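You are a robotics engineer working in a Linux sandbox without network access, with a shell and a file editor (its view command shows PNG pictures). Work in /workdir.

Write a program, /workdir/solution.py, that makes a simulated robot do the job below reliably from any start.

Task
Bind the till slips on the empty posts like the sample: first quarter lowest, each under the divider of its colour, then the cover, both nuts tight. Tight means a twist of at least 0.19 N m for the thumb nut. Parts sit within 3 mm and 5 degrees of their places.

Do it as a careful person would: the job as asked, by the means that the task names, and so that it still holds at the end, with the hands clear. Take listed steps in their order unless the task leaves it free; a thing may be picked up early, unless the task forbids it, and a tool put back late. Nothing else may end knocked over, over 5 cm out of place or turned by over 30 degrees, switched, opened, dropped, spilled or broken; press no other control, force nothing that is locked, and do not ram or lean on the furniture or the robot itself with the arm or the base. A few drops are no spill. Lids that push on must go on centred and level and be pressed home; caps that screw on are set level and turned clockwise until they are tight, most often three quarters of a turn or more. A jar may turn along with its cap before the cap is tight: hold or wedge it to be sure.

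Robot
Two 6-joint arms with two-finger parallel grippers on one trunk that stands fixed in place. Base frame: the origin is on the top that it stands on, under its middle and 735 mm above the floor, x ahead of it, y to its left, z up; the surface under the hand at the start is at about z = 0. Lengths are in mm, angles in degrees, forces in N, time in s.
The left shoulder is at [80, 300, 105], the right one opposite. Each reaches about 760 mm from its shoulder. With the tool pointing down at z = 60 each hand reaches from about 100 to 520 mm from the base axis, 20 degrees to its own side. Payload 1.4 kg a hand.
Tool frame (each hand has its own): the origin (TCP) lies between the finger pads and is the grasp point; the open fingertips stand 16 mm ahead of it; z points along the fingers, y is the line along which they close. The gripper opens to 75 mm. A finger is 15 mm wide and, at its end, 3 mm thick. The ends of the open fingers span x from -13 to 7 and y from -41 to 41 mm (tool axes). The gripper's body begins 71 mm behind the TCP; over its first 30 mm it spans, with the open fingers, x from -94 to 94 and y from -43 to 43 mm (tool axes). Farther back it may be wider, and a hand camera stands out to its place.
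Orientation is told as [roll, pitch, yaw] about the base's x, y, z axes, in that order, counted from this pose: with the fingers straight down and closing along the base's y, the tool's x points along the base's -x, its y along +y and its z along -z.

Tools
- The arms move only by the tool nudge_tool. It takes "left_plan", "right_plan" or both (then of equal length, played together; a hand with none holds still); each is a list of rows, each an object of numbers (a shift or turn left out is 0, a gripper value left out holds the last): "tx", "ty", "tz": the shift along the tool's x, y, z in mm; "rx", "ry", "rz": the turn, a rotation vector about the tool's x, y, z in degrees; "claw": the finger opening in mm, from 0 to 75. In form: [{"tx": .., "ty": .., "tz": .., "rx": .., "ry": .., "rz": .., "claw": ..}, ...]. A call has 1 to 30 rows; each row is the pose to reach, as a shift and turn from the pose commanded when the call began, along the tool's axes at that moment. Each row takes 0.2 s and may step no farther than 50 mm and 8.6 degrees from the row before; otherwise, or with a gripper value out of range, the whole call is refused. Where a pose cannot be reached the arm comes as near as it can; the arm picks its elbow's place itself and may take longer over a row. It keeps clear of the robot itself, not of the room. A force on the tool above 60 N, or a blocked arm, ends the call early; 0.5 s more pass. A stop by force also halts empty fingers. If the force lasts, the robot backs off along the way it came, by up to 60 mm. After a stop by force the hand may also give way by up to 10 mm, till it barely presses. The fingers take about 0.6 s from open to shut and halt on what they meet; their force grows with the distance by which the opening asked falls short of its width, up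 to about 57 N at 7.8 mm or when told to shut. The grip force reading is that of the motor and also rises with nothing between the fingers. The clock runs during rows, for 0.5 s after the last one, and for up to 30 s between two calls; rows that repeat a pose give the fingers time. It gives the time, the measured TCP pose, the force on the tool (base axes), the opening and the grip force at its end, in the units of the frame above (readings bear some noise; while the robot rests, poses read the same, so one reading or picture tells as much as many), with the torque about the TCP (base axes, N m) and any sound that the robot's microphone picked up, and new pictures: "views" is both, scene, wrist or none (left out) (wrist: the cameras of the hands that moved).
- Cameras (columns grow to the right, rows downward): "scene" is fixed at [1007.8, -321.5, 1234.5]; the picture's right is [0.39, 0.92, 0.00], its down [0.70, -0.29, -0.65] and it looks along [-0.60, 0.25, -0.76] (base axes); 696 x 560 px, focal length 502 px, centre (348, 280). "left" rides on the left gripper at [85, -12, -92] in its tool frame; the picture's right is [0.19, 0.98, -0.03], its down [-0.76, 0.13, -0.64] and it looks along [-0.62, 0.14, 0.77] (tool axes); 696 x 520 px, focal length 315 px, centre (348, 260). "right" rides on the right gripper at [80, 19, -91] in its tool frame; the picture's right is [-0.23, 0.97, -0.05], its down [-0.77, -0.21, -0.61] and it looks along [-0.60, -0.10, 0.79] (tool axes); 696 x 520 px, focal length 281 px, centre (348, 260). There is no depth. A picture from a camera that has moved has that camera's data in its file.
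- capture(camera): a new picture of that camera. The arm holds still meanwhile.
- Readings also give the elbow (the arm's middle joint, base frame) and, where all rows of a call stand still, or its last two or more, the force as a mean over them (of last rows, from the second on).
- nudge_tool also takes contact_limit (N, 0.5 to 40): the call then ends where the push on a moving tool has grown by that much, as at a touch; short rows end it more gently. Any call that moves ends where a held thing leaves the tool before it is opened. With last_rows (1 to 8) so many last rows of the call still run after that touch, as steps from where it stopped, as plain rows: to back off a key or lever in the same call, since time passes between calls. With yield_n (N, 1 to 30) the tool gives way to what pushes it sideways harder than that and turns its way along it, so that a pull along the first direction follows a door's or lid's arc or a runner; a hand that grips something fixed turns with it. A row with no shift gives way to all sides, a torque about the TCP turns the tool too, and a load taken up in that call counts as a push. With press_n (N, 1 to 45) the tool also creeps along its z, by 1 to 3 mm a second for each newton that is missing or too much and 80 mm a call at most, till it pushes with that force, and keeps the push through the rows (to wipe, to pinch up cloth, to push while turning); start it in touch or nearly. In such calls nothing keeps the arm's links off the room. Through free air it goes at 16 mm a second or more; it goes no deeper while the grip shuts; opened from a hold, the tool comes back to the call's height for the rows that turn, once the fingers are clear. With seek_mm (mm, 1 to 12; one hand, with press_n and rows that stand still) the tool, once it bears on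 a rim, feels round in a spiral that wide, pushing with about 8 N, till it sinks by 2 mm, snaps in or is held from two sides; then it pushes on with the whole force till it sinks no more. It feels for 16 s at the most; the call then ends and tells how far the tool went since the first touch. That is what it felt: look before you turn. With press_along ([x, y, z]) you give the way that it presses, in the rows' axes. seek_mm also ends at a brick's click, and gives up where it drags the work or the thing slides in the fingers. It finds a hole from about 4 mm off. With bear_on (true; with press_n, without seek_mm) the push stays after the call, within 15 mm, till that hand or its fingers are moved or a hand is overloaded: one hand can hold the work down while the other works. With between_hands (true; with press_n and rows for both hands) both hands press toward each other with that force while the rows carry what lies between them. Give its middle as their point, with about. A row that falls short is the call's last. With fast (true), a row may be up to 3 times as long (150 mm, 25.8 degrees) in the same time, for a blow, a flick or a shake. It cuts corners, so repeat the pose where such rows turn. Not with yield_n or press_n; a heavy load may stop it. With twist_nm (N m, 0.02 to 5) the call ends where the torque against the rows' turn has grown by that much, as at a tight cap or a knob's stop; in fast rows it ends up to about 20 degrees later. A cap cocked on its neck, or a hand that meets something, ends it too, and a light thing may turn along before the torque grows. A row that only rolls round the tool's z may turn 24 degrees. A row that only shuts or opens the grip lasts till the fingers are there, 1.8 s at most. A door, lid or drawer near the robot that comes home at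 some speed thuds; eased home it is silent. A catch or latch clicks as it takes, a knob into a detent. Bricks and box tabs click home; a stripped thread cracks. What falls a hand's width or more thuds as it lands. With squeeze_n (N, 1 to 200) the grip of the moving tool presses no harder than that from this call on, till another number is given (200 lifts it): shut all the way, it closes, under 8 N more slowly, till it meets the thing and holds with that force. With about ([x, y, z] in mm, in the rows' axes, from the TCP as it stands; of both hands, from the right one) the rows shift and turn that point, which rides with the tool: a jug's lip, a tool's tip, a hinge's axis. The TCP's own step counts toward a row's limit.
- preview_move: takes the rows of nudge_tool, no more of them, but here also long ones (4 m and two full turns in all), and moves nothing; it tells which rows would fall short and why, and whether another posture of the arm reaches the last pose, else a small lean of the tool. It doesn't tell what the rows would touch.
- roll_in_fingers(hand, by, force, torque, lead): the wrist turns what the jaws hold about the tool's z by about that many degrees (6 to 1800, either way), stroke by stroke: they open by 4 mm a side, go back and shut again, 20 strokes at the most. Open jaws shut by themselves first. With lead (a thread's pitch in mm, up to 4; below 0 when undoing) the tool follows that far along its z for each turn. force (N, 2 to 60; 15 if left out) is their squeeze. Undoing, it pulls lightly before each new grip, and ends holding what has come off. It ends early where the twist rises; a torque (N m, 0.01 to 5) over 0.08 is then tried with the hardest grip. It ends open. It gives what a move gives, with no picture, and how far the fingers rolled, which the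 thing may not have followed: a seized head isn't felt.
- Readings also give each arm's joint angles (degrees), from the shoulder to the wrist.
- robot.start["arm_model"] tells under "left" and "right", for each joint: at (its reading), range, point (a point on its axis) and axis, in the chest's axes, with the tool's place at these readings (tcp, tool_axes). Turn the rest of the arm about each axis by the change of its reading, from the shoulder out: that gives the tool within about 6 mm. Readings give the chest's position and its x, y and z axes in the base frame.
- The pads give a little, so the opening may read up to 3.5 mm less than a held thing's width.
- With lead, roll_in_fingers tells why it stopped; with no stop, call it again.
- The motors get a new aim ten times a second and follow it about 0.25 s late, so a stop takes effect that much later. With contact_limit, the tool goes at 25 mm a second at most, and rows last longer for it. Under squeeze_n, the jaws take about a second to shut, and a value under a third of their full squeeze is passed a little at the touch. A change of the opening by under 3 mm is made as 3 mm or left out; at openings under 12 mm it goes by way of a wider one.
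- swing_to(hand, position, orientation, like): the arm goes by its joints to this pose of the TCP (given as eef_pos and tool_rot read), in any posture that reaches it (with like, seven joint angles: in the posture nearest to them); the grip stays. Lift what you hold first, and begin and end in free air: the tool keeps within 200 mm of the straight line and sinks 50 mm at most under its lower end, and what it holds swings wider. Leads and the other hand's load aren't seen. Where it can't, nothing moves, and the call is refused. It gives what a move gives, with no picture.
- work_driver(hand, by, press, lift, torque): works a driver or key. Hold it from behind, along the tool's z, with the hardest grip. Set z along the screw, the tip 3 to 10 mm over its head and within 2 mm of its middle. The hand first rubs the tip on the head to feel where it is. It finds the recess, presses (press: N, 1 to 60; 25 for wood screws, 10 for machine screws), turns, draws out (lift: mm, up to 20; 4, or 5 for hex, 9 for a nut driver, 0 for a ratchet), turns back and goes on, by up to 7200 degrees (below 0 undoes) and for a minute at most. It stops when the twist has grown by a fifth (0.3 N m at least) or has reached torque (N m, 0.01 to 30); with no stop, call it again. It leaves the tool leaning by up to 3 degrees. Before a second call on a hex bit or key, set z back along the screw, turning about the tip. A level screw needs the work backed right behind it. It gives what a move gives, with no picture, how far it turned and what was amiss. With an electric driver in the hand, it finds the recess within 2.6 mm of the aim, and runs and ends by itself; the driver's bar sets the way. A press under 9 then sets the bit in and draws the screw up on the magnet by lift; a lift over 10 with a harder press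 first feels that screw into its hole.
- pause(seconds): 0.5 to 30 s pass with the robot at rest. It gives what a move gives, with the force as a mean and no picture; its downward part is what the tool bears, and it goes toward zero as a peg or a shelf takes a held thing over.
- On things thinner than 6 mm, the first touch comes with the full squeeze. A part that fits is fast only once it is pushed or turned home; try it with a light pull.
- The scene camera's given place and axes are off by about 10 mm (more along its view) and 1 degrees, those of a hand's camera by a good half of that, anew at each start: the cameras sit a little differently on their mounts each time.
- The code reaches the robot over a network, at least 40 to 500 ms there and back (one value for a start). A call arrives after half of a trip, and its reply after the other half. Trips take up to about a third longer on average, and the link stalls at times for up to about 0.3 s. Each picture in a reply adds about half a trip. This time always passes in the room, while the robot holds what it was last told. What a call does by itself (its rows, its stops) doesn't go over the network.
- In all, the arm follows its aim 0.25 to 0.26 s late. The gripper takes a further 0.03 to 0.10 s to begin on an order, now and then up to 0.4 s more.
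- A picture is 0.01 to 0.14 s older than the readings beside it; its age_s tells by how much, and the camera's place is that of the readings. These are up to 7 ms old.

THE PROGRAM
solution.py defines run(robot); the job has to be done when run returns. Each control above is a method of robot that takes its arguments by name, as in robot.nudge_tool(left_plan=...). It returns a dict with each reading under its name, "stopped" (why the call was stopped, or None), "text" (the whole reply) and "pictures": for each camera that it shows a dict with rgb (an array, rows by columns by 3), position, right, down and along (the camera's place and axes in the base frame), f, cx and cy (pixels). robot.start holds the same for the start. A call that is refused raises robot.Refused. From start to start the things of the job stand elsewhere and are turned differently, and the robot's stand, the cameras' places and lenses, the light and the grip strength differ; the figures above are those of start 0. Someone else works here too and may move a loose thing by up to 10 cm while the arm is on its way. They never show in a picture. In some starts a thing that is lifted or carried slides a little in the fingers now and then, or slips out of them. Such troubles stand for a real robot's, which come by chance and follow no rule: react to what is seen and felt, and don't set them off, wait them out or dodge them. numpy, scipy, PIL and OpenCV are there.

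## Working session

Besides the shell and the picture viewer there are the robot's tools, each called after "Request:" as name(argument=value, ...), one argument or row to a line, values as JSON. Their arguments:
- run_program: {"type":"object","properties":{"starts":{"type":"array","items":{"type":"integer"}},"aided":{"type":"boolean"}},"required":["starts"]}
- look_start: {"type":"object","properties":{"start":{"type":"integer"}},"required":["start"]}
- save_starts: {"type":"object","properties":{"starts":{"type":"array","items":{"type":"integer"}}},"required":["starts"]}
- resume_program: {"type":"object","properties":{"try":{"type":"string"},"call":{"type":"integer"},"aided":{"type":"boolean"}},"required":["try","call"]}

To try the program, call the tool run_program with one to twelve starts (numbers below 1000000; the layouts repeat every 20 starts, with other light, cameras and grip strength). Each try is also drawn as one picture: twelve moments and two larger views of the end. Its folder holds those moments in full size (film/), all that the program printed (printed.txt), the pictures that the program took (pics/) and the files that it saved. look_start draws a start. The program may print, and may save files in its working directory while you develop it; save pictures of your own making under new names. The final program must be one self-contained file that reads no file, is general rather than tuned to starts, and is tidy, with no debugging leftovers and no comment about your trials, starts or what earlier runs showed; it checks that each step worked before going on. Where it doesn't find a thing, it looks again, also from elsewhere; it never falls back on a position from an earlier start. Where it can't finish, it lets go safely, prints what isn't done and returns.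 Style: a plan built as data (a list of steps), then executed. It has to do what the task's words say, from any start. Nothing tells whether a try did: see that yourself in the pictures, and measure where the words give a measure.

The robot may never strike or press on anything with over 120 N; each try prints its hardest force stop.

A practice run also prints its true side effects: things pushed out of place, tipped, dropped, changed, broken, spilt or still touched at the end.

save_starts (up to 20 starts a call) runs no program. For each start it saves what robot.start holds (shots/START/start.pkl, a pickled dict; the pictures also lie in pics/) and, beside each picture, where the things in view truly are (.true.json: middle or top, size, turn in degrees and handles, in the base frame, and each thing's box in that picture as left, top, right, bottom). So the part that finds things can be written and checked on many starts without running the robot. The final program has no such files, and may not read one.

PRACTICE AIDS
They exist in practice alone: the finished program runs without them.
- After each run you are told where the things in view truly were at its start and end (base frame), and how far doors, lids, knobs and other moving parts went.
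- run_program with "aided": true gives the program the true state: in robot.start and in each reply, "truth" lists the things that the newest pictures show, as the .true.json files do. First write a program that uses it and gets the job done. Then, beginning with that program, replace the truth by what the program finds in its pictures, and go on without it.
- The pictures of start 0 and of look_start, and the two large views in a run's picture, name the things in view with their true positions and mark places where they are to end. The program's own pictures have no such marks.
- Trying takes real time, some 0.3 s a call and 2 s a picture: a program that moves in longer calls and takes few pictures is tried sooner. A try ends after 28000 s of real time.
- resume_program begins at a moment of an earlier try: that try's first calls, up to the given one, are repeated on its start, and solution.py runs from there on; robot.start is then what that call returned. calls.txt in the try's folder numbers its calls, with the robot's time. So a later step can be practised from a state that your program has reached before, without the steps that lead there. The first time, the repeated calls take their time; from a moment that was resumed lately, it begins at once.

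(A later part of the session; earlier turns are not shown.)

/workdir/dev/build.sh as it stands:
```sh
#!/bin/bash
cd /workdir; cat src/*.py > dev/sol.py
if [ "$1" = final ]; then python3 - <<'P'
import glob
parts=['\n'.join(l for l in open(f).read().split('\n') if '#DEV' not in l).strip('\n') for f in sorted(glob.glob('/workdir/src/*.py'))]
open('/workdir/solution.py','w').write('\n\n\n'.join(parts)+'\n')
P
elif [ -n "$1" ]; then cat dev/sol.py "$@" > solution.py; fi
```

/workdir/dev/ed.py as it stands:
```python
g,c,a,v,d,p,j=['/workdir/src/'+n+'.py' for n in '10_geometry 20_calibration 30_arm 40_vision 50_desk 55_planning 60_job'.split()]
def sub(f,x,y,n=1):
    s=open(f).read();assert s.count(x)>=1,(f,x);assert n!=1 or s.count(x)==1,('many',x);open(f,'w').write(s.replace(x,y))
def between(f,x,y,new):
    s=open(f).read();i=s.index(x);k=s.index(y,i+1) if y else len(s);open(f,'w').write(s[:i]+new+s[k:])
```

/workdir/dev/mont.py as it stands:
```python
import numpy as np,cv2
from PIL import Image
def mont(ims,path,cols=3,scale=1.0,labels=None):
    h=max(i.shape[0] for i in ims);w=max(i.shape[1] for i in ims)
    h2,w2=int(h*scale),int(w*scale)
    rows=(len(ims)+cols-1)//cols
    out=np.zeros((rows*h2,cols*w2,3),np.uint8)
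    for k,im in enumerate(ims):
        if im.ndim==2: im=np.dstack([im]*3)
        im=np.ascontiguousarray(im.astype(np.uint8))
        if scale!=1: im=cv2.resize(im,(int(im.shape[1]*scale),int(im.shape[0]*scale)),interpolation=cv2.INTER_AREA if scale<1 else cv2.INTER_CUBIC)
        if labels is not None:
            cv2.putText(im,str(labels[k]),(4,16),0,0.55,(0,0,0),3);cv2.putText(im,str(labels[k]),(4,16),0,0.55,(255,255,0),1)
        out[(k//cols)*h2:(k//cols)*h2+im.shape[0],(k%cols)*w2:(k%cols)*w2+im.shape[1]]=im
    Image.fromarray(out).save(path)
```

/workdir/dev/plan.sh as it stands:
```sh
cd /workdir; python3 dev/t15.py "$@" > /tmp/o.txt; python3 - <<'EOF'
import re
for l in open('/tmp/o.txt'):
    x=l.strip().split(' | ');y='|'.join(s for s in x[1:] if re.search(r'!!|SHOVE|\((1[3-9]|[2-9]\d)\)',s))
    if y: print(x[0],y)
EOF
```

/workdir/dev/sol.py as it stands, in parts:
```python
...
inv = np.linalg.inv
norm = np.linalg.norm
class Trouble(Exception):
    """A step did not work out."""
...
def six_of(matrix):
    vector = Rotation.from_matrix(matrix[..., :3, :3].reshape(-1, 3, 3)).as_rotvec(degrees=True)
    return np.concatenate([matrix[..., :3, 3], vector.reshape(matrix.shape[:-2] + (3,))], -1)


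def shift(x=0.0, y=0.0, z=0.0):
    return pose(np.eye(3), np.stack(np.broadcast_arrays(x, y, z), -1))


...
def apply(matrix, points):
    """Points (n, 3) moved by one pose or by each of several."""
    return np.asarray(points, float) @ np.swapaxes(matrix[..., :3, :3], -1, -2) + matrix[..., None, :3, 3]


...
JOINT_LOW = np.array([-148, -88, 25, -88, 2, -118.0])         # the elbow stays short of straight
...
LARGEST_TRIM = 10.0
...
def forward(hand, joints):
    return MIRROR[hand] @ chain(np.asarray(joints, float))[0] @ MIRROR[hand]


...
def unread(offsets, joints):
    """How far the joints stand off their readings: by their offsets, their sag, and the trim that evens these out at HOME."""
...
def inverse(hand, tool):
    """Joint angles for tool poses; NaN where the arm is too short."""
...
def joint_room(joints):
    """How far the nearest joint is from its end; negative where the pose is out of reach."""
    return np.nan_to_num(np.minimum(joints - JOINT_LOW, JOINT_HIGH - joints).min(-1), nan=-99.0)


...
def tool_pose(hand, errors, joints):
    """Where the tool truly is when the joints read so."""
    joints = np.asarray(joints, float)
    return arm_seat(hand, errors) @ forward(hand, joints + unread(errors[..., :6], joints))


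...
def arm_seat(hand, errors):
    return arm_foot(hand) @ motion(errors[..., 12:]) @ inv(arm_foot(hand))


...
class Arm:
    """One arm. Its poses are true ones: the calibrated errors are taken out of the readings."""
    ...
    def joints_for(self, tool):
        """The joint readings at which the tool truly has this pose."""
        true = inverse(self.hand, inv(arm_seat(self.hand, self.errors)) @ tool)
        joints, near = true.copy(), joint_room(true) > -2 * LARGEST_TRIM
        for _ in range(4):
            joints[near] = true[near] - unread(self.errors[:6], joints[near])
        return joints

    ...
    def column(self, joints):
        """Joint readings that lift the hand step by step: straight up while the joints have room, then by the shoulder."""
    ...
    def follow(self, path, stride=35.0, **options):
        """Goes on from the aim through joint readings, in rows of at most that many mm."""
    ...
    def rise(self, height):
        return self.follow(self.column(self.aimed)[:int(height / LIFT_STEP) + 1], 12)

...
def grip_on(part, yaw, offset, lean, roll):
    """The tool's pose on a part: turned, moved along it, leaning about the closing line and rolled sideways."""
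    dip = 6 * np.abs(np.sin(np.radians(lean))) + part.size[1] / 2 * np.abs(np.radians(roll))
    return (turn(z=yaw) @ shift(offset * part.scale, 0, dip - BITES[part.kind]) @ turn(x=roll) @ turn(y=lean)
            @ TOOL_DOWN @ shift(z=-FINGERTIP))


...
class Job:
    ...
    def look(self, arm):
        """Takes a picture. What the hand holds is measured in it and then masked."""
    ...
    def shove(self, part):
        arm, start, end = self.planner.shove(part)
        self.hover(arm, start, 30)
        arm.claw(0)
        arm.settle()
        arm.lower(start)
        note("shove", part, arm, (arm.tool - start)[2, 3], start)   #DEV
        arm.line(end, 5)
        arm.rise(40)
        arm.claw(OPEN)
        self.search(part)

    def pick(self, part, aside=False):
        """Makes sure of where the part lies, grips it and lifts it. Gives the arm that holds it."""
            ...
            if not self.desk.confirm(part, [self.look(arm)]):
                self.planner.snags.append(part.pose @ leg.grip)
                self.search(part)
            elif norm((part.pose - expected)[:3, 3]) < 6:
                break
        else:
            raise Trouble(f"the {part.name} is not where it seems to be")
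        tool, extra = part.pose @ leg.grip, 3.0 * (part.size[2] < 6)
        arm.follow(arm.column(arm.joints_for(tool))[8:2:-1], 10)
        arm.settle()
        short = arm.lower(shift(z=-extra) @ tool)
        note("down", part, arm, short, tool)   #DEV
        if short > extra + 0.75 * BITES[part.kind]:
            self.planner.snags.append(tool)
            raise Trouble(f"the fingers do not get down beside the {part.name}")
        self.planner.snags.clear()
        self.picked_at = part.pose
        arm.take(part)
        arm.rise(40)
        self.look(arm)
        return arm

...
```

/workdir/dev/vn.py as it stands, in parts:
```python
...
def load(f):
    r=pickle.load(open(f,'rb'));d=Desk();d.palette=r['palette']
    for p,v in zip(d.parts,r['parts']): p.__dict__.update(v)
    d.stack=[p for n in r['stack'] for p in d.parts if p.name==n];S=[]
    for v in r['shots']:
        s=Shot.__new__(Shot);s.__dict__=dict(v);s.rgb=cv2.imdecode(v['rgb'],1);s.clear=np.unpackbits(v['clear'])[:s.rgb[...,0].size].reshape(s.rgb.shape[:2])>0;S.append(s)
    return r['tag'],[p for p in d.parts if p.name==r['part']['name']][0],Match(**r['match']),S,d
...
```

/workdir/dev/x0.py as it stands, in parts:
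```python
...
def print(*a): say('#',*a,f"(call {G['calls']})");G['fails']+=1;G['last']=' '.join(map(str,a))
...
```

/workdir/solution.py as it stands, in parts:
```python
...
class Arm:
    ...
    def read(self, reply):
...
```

```bash
cd /workdir; dev/build.sh final; wc -l solution.py; python3 - <<'P'
import ast,re,collections
s=open('solution.py').read();t=ast.parse(s)
names=set()
for n in ast.walk(t):
    if isinstance(n,(ast.FunctionDef,ast.ClassDef)): names.add(n.name)
    if isinstance(n,ast.alias): names.add(n.asname or n.name)
for n in t.body:
    if isinstance(n,ast.Assign):
        for x in n.targets:
            names|={y.id for y in ast.walk(x) if isinstance(y,ast.Name)}
c=collections.Counter(re.findall(r'\w+',s))
print('unused',[n for n in names if c[n]<2])
print('long',max(map(len,s.split('\n'))))
P
grep -n -i -E 'DEV|note\(|say\(|remark|truth|open\(|pickle|trial[^s)\[]|start [0-9]' solution.py | cut -c1-160; grep -n -B3 -A4 ' NO$' runs/042_start{108298,63814,411003}/log.txt | grep -v settle | cut -d/ -f2,3 | cut -c10-170 | head -50
```

```text
1686 solution.py
unused []
long 132
317:        cameras = np.array([shot.camera_for(trial[:, :18], trial[:, 18:]) for shot, trial in zip(shots, trials)])
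108298/log.txt-202- 75 gap first nut [ 0.6  0.9 -0.8  0.0  0.0  0.0] sh 0.81 0.92 n 28 dt 0.47 
108298/log.txt-203-## set the second nut on its post call 441
108298/log.txt-204-    leg second nut right off 0 lean 0 roll 0 last True cost 0.8 at [509.7 -71.0  13.8] call 441
108298/log.txt:205: 76 confirm second nut [ 3.2 -0.9 -0.0 -0.0 -0.0 -0.0] sh 0.19 0.08 n 28 dt 0.65 NO
108298/log.txt:206: 77 confirm second nut [ 3.2 -0.8 -0.1 -0.0 -0.0 -0.0] sh 0.25 0.08 n 28 dt 0.66 NO
108298/log.txt-207- 78 found second nut [-3.8 71.7 -0.1  0.7  0.5 -0.0] sh 0.61 0.78 n 140 dt 0.48 
108298/log.txt-208-    leg second nut right off 0 lean 7 roll 0 last True cost 4.2 at [505.9   0.8  13.7] call 458
108298/log.txt:209: 79 confirm second nut [ 0.7 -1.3  0.1 -0.0 -0.0 -0.0] sh 0.12 0.42 n 28 dt 0.49 NO
108298/log.txt:210: 80 confirm second nut [ 0.7 -1.2  0.2 -0.0 -0.0 -0.0] sh 0.12 0.42 n 28 dt 0.49 NO
108298/log.txt-211- 81 found second nut [  0.4   0.2  -0.1  -1.1   0.4 180.0] sh 0.61 0.82 n 140 dt 0.49 
108298/log.txt-212-    leg second nut left off 0 lean 7 roll 0 last True cost 4.5 at [506.3   0.9  13.6] call 475
108298/log.txt-213- 82 confirm second nut [ 0.3  0.8  0.3 -0.0  0.0 -0.0] sh 0.69 0.80 n 26 dt 0.24 

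63814/log.txt-133- 47 held pink bundle [ 0.4 -0.3  0.3 -0.2  0.1 -0.1] sh 1.00 0.94 n 50 dt 0.10 
63814/log.txt-134- 48 held pink bundle [-0.1  0.2 -0.0 -0.1 -0.0 -0.0] sh 1.00 1.00 n 50 dt 0.05 
63814/log.txt-135- 49 held pink bundle [ 0.4  0.3  0.2  0.1 -0.0  0.0] sh 1.00 0.89 n 50 dt 0.04 
63814/log.txt:136: 50 confirm blue divider [ 1.3  0.5  0.7 -0.0 -0.0  0.1] sh 0.94 0.50 n 37 dt 0.06 NO
63814/log.txt:137: 51 confirm blue divider [ 1.3  0.5  0.7 -0.0 -0.0  0.1] sh 0.94 0.50 n 37 dt 0.07 NO
63814/log.txt-138- 52 held pink bundle [ 0.2  0.0 -0.4  0.1  0.0 -0.0] sh 0.97 0.94 n 50 dt 0.12 
63814/log.txt-139- 53 held pink bundle [ 0.1  0.3 -0.2  0.0  0.0 -0.1] sh 1.00 1.00 n 50 dt 0.13 
63814/log.txt-140- 54 held pink bundle [ 0.1 -0.1 -0.2 -0.0 -0.1 -0.0] sh 0.72 0.50 n 50 dt 0.14 
63814/log.txt-141- 55 held pink bundle [-0.1  0.1 -0.1  0.0 -0.0  0.0] sh 0.81 0.61 n 50 dt 0.22 

411003/log.txt-83- 27 held blue bundle [ 0.4  0.1  0.2  0.1 -0.0 -0.0] sh 0.96 0.96 n 52 dt 0.00 
411003/log.txt-84- 28 held blue bundle [ 0.2  0.4 -0.4  0.1  0.0 -0.0] sh 1.00 1.00 n 52 dt 0.04 
411003/log.txt-85- 29 held blue bundle [ 0.3 -0.1 -0.4  0.2  0.0 -0.0] sh 1.00 1.00 n 52 dt 0.06 
411003/log.txt:86: 30 confirm green divider [-0.8 -0.1 -0.2 -0.0 -0.0 -0.0] sh 1.00 0.40 n 46 dt 0.09 NO
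411003/log.txt:87: 31 confirm green divider [-0.8 -0.1 -0.2 -0.0 -0.0 -0.0] sh 1.00 0.40 n 46 dt 0.09 NO
411003/log.txt-88- 32 held blue bundle [-0.1 -0.1 -0.3 -0.1  0.1  0.0] sh 0.89 0.54 n 51 dt 0.01 
411003/log.txt-89- 33 held blue bundle [ 0.1  0.1 -0.2 -0.1  0.1 -0.0] sh 1.00 0.88 n 52 dt 0.02 
411003/log.txt-90- 34 held blue bundle [ 0.3 -0.2 -0.0  0.0  0.0  0.0] sh 1.00 0.88 n 51 dt 0.04 
411003/log.txt-91- 35 held blue bundle [-0.3  0.1 -0.4 -0.4  0.2 -0.0] sh 1.00 1.00 n 52 dt 0.01 
```

```bash
cd /workdir; cat dev/vn.py | head -30; python3 dev/vn.py 042_start108298 76 79 82 2>&1 | tail -3; grep 'first nut' runs/042_start108298/log.txt | head -8 | cut -c1-130
```

```text
import pickle,sys,glob
sys.path.insert(0,'/workdir/dev')
import sol
from sol import *
from mont import mont
sol.note=lambda *a:None
np.set_printoptions(precision=1,suppress=True,linewidth=200,floatmode='fixed')
def load(f):
    r=pickle.load(open(f,'rb'));d=Desk();d.palette=r['palette']
    for p,v in zip(d.parts,r['parts']): p.__dict__.update(v)
    d.stack=[p for n in r['stack'] for p in d.parts if p.name==n];S=[]
    for v in r['shots']:
        s=Shot.__new__(Shot);s.__dict__=dict(v);s.rgb=cv2.imdecode(v['rgb'],1);s.clear=np.unpackbits(v['clear'])[:s.rgb[...,0].size].reshape(s.rgb.shape[:2])>0;S.append(s)
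    return r['tag'],[p for p in d.parts if p.name==r['part']['name']][0],Match(**r['match']),S,d
def draw(p,m,s):
    im=s.rgb.copy();im[~s.clear]=im[~s.clear]*.6+(0,0,70)
    for x,f,n in zip(s.project(apply(m.pose,p.outline()[:,:3]*p.scale)),m.found,m.seen):
        if n: cv2.circle(im,tuple(map(int,np.round(x))),2,(0,255,0) if f>n/2 else (255,0,0),-1)
    return im
if __name__=='__main__':
    ims=[];L=[]
    for a in sys.argv[1:]:
        if not a.isdigit(): run=sorted(glob.glob(f'/workdir/runs/*{a}'))[-1];continue
        t,p,m,S,d=load(f'{run}/n{int(a):03d}.pkl');ims+=[draw(p,m,s) for s in S[-2:]];L+=[f"{run[-8:]} {a} {t} {p.name}"]*len(S[-2:])
    mont(ims,'/workdir/v/a.png',2 if len(ims)<5 else 3,.9 if len(ims)<5 else .65,L)
    first nut [429.8 -23.3  13.9] 0.0 0.0 1.065
## set the first nut on its post call 337
    leg first nut right off 0 lean 0 roll 0 last True cost 0.6 at [429.8 -23.3  13.9] call 337
 63 confirm first nut [ 1.4 -1.8 -0.7  0.1 -0.0 -0.0] sh 1.00 0.92 n 28 dt 0.38 
 64 held first nut [ 0.2  0.1  0.0  1.1 -0.0 -0.0] sh 0.86 0.80 n 19 dt 0.52 
 65 held first nut [-0.2 -0.4 -0.0  0.9  0.8 -0.0] sh 0.93 0.60 n 19 dt 0.42 
 66 held first nut [-0.6 -0.3  0.0  0.1 -0.0  0.0] sh 0.86 0.60 n 19 dt 0.51 
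 69 gap first nut [-0.4  0.9  4.3 -0.0  0.0 -0.0] sh 0.94 1.00 n 28 dt 0.47 
```

View /workdir/v/a.png

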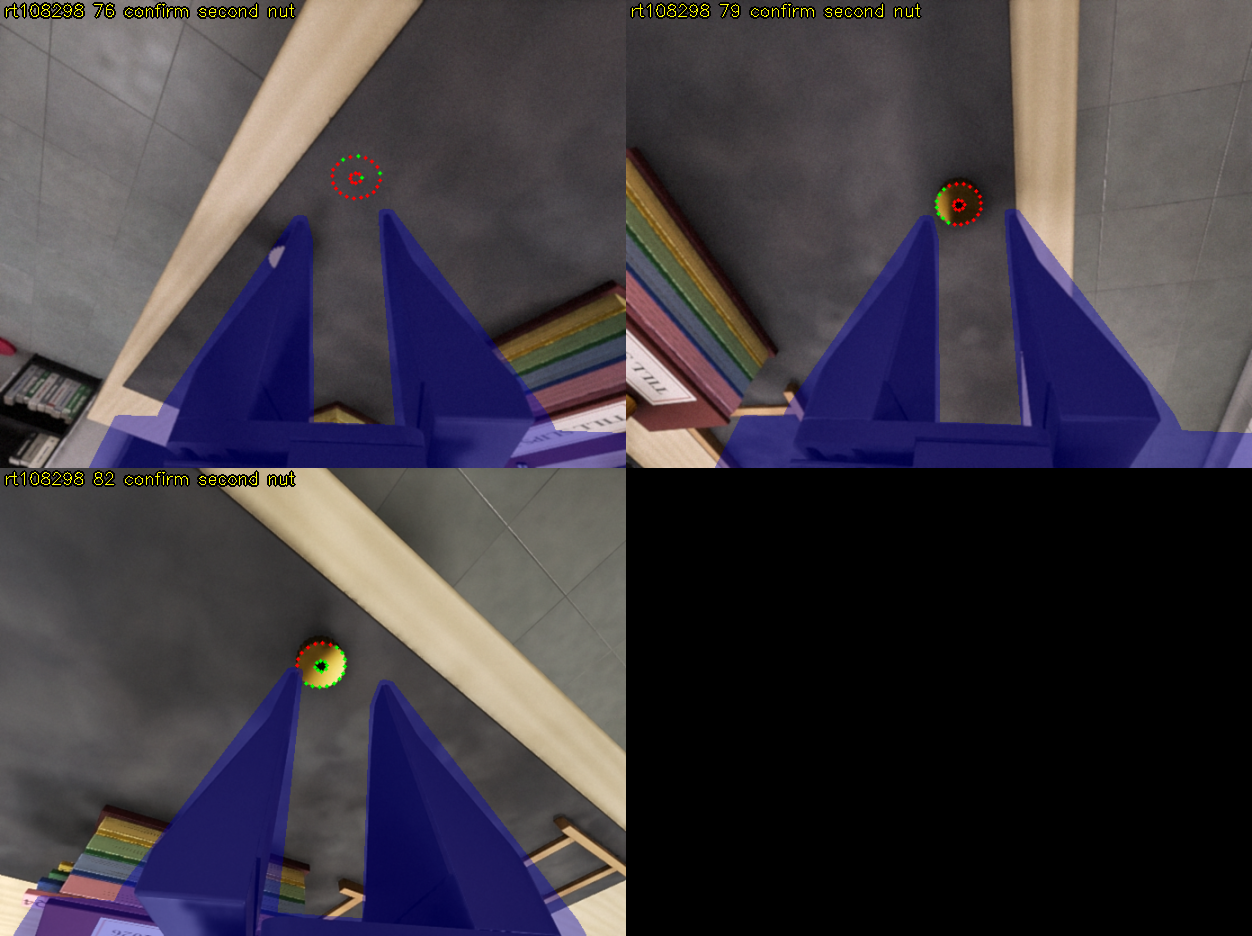

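```bash
cd /workdir/dev; cat > t35.py <<'E'
from vn import *
arms=pickle.load(open('/workdir/runs/042_start411003/state229.pkl','rb'))[0]
a=Arm.__new__(Arm);a.hand='left';a.__dict__.update(arms[0]);print(a.errors[:6])
for n in (49,50):
    t,p,m,S,d=load(f'/workdir/runs/042_start411003/n0{n}.pkl')
    for P in (p.pose,m.pose):
      for yaw in (0,180):
        for off in (-32,32):
          for lean in (7,-7):
            for roll in (6,-6):
                g=grip_on(p,yaw,off,lean,roll)
                if abs(apply(g,[[0,0,16]])[0,0]+30)<2 and g[2,0]>0 and g[2,1]>0:
                    q=a.joints_for(P@g)
                    if not abs(q[5])>118: print(n,q,six_of(inv(P@g)@tool_pose('left',a.errors,q)) if np.isfinite(q).all() else '',inverse('left',inv(arm_seat('left',a.errors))@P@g),a.joints_for(shift(z=7)@P@g))
E
python3 t35.py
```

```text
[-0.2 -0.3  0.1 -0.9 -0.6 -0.8]
49 [-20.4  67.1  27.6  83.9  98.9 -89.5] [ 0.6 -6.9  1.4 -0.0  0.0 -0.0] [-20.6  72.4  17.8  88.2  98.2 -90.4] [-20.6   nan   nan   nan  98.2 -90.4]
49 [-34.0   nan   nan   nan  86.8  76.8]  [-34.0   nan   nan   nan  86.8  76.8] [-34.0   nan   nan   nan  86.8  76.8]
49 [-20.3  66.9  28.2  83.7  99.4 -89.3] [ 0.7 -7.1  1.5 -0.0  0.0 -0.0] [-20.5  72.2  18.4  87.9  98.7 -90.1] [-20.5   nan   nan   nan  98.7 -90.1]
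49 [-33.8   nan   nan   nan  87.2  77.1]  [-33.8   nan   nan   nan  87.2  77.1] [-33.8   nan   nan   nan  87.2  77.1]
50 [-20.3  66.9  28.2  83.7  99.4 -89.3] [ 0.7 -7.1  1.5 -0.0  0.0 -0.0] [-20.5  72.2  18.4  87.9  98.7 -90.1] [-20.5   nan   nan   nan  98.7 -90.1]
50 [-33.8   nan   nan   nan  87.2  77.1]  [-33.8   nan   nan   nan  87.2  77.1] [-33.8   nan   nan   nan  87.2  77.1]
50 [-20.3  67.6  26.8  84.3  99.3 -89.2] [ 0.4 -6.7  1.4 -0.0  0.0 -0.0] [-20.5  72.9  17.0  88.6  98.6 -90.1] [-20.5   nan   nan   nan  98.6 -90.1]
50 [-33.8   nan   nan   nan  87.2  77.1]  [-33.8   nan   nan   nan  87.2  77.1] [-33.8   nan   nan   nan  87.2  77.1]
```

```bash
cd /workdir/dev; cat >> t35.py <<'E'
print('iter')
true=np.array([-20.6,72.4,17.8,88.2,98.2,-90.4]);q=true.copy()
for k in range(8):
    q=true-unread(a.errors[:6],q);print(q,q+unread(a.errors[:6],q),six_of(inv(forward('left',true))@forward('left',q+unread(a.errors[:6],q)))[:3])
T=inv(arm_seat('left',a.errors))@P@grip_on(p,0,-32,7,6);print(np.round(P[:3,:3]@P[:3,:3].T*1000))
for yaw in (0,180):
  for lean in (7,-7):
    for roll in (6,-6):
        T=inv(arm_seat('left',a.errors))@P@grip_on(p,yaw,32*(1 if yaw else -1),lean,roll);t=inverse('left',T)
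        if np.isfinite(t).all(): print(t,six_of(inv(T)@forward('left',t))[:3])
E
python3 t35.py | sed -n '/iter/,$p'
```

```text
iter
[-20.4  76.9   7.6  94.1  98.9 -89.5] [-20.6  82.2  -2.2  98.4  98.2 -90.4] [ 0.1 -4.5  1.0]
[-20.3  67.2  27.6  83.9  98.9 -89.5] [-20.6  64.9  33.2  80.3  98.2 -90.4] [-0.1 -6.9  1.6]
[-20.3  74.7  12.2  91.8  98.9 -89.4] [-20.5  80.0   2.4  96.0  98.2 -90.3] [-0.9 -2.1  0.8]
[-20.4  67.1  27.6  83.9  98.9 -89.5] [-20.7  64.8  33.2  80.4  98.2 -90.5] [ 0.6 -6.9  1.4]
[-20.3  74.7  12.2  91.8  98.9 -89.4] [-20.5  80.0   2.4  96.0  98.2 -90.3] [-1.0 -2.1  0.8]
[-20.4  67.1  27.6  83.9  98.9 -89.5] [-20.7  64.8  33.2  80.4  98.2 -90.5] [ 0.6 -6.9  1.4]
[-20.3  74.7  12.2  91.8  98.9 -89.4] [-20.5  80.0   2.4  96.0  98.2 -90.3] [-1.0 -2.1  0.8]
[-20.4  67.1  27.6  83.9  98.9 -89.5] [-20.7  64.8  33.2  80.4  98.2 -90.5] [ 0.6 -6.9  1.4]
[[1000.0    0.0    0.0]
 [   0.0 1000.0   -0.0]
 [   0.0   -0.0 1000.0]]
[-20.5  72.9  17.0  88.6  98.6 -90.1] [ 0.0 -0.0 -0.0]
```

```bash
cd /workdir/dev; cat > e6.py <<'E'
from ed import *
sub(a,"joint_room(true) > -2 * LARGEST_TRIM\n","(joint_room(true) > -2 * LARGEST_TRIM) & (true[..., 2] > JOINT_LOW[2])\n")
sub(j,'''        arm.follow(arm.column(arm.joints_for(tool))[8:2:-1], 10)
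''','''        self.planner.snags.append(tool)                      # till it has worked
        arm.follow(arm.column(arm.joints_for(tool))[8:2:-1], 10)
''')
sub(j,'''            self.planner.snags.append(tool)
            raise Trouble(f"the fingers do not get down beside the {part.name}")
        self.planner.snags.clear()
''','''            raise Trouble(f"the fingers do not get down beside the {part.name}")
''')
sub(j,'''        arm.rise(40)
        self.look(arm)
        return arm
''','''        arm.rise(40)
        self.look(arm)
        self.planner.snags.clear()
        return arm
''')
E
python3 e6.py; ./build.sh; cat > t36.py <<'E'
from t15 import *
r=np.random.default_rng(0);out=[]
for n in range(100,120):
    d,arms,P=load(n)
    for a in arms:
        q=r.uniform([-60,30,14,40,70,-100],[60,80,50,88,110,100],(3000,6));T=arm_seat(a.hand,a.errors)@forward(a.hand,q);j=a.joints_for(T);ok=joint_room(j)>0
        out.append(norm((tool_pose(a.hand,a.errors,j[ok])-T[ok])[:,:3,3],axis=1).max())
print(np.round(out,1))
E
python3 t36.py; bash plan.sh 2>&1 | grep -o -E '^[0-9]+|SHOVE [a-z]+|!![^|]*' | tr '\n' ' '
```

```text
[0.1 0.5 0.1 0.1 0.1 0.4 0.3 0.5 0.1 0.1 0.1 0.7 0.4 0.1 0.1 0.1 0.6 0.5
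 0.1 0.5 0.7 0.3 0.1 0.  0.4 0.5 0.1 0.4 0.2 0.5 0.  0.4 0.7 0.1 0.1 0.1
 0.1 0.1 0.5 0.1]
103 SHOVE left 
```

```bash
cd /workdir; cat dev/plan.sh; dev/build.sh final; python3 -c "import solution"; cp solution.py dev/final_v2.py; rm -rf dev/src_v2 __pycache__; cp -r src dev/src_v2; md5sum solution.py
```

```text
cd /workdir; python3 dev/t15.py "$@" > /tmp/o.txt; python3 - <<'EOF'
import re
for l in open('/tmp/o.txt'):
    x=l.strip().split(' | ');y='|'.join(s for s in x[1:] if re.search(r'!!|SHOVE|\((1[3-9]|[2-9]\d)\)',s))
    if y: print(x[0],y)
EOF
35dad09aecb14b8b60fa6fc86b70e439  solution.py
```

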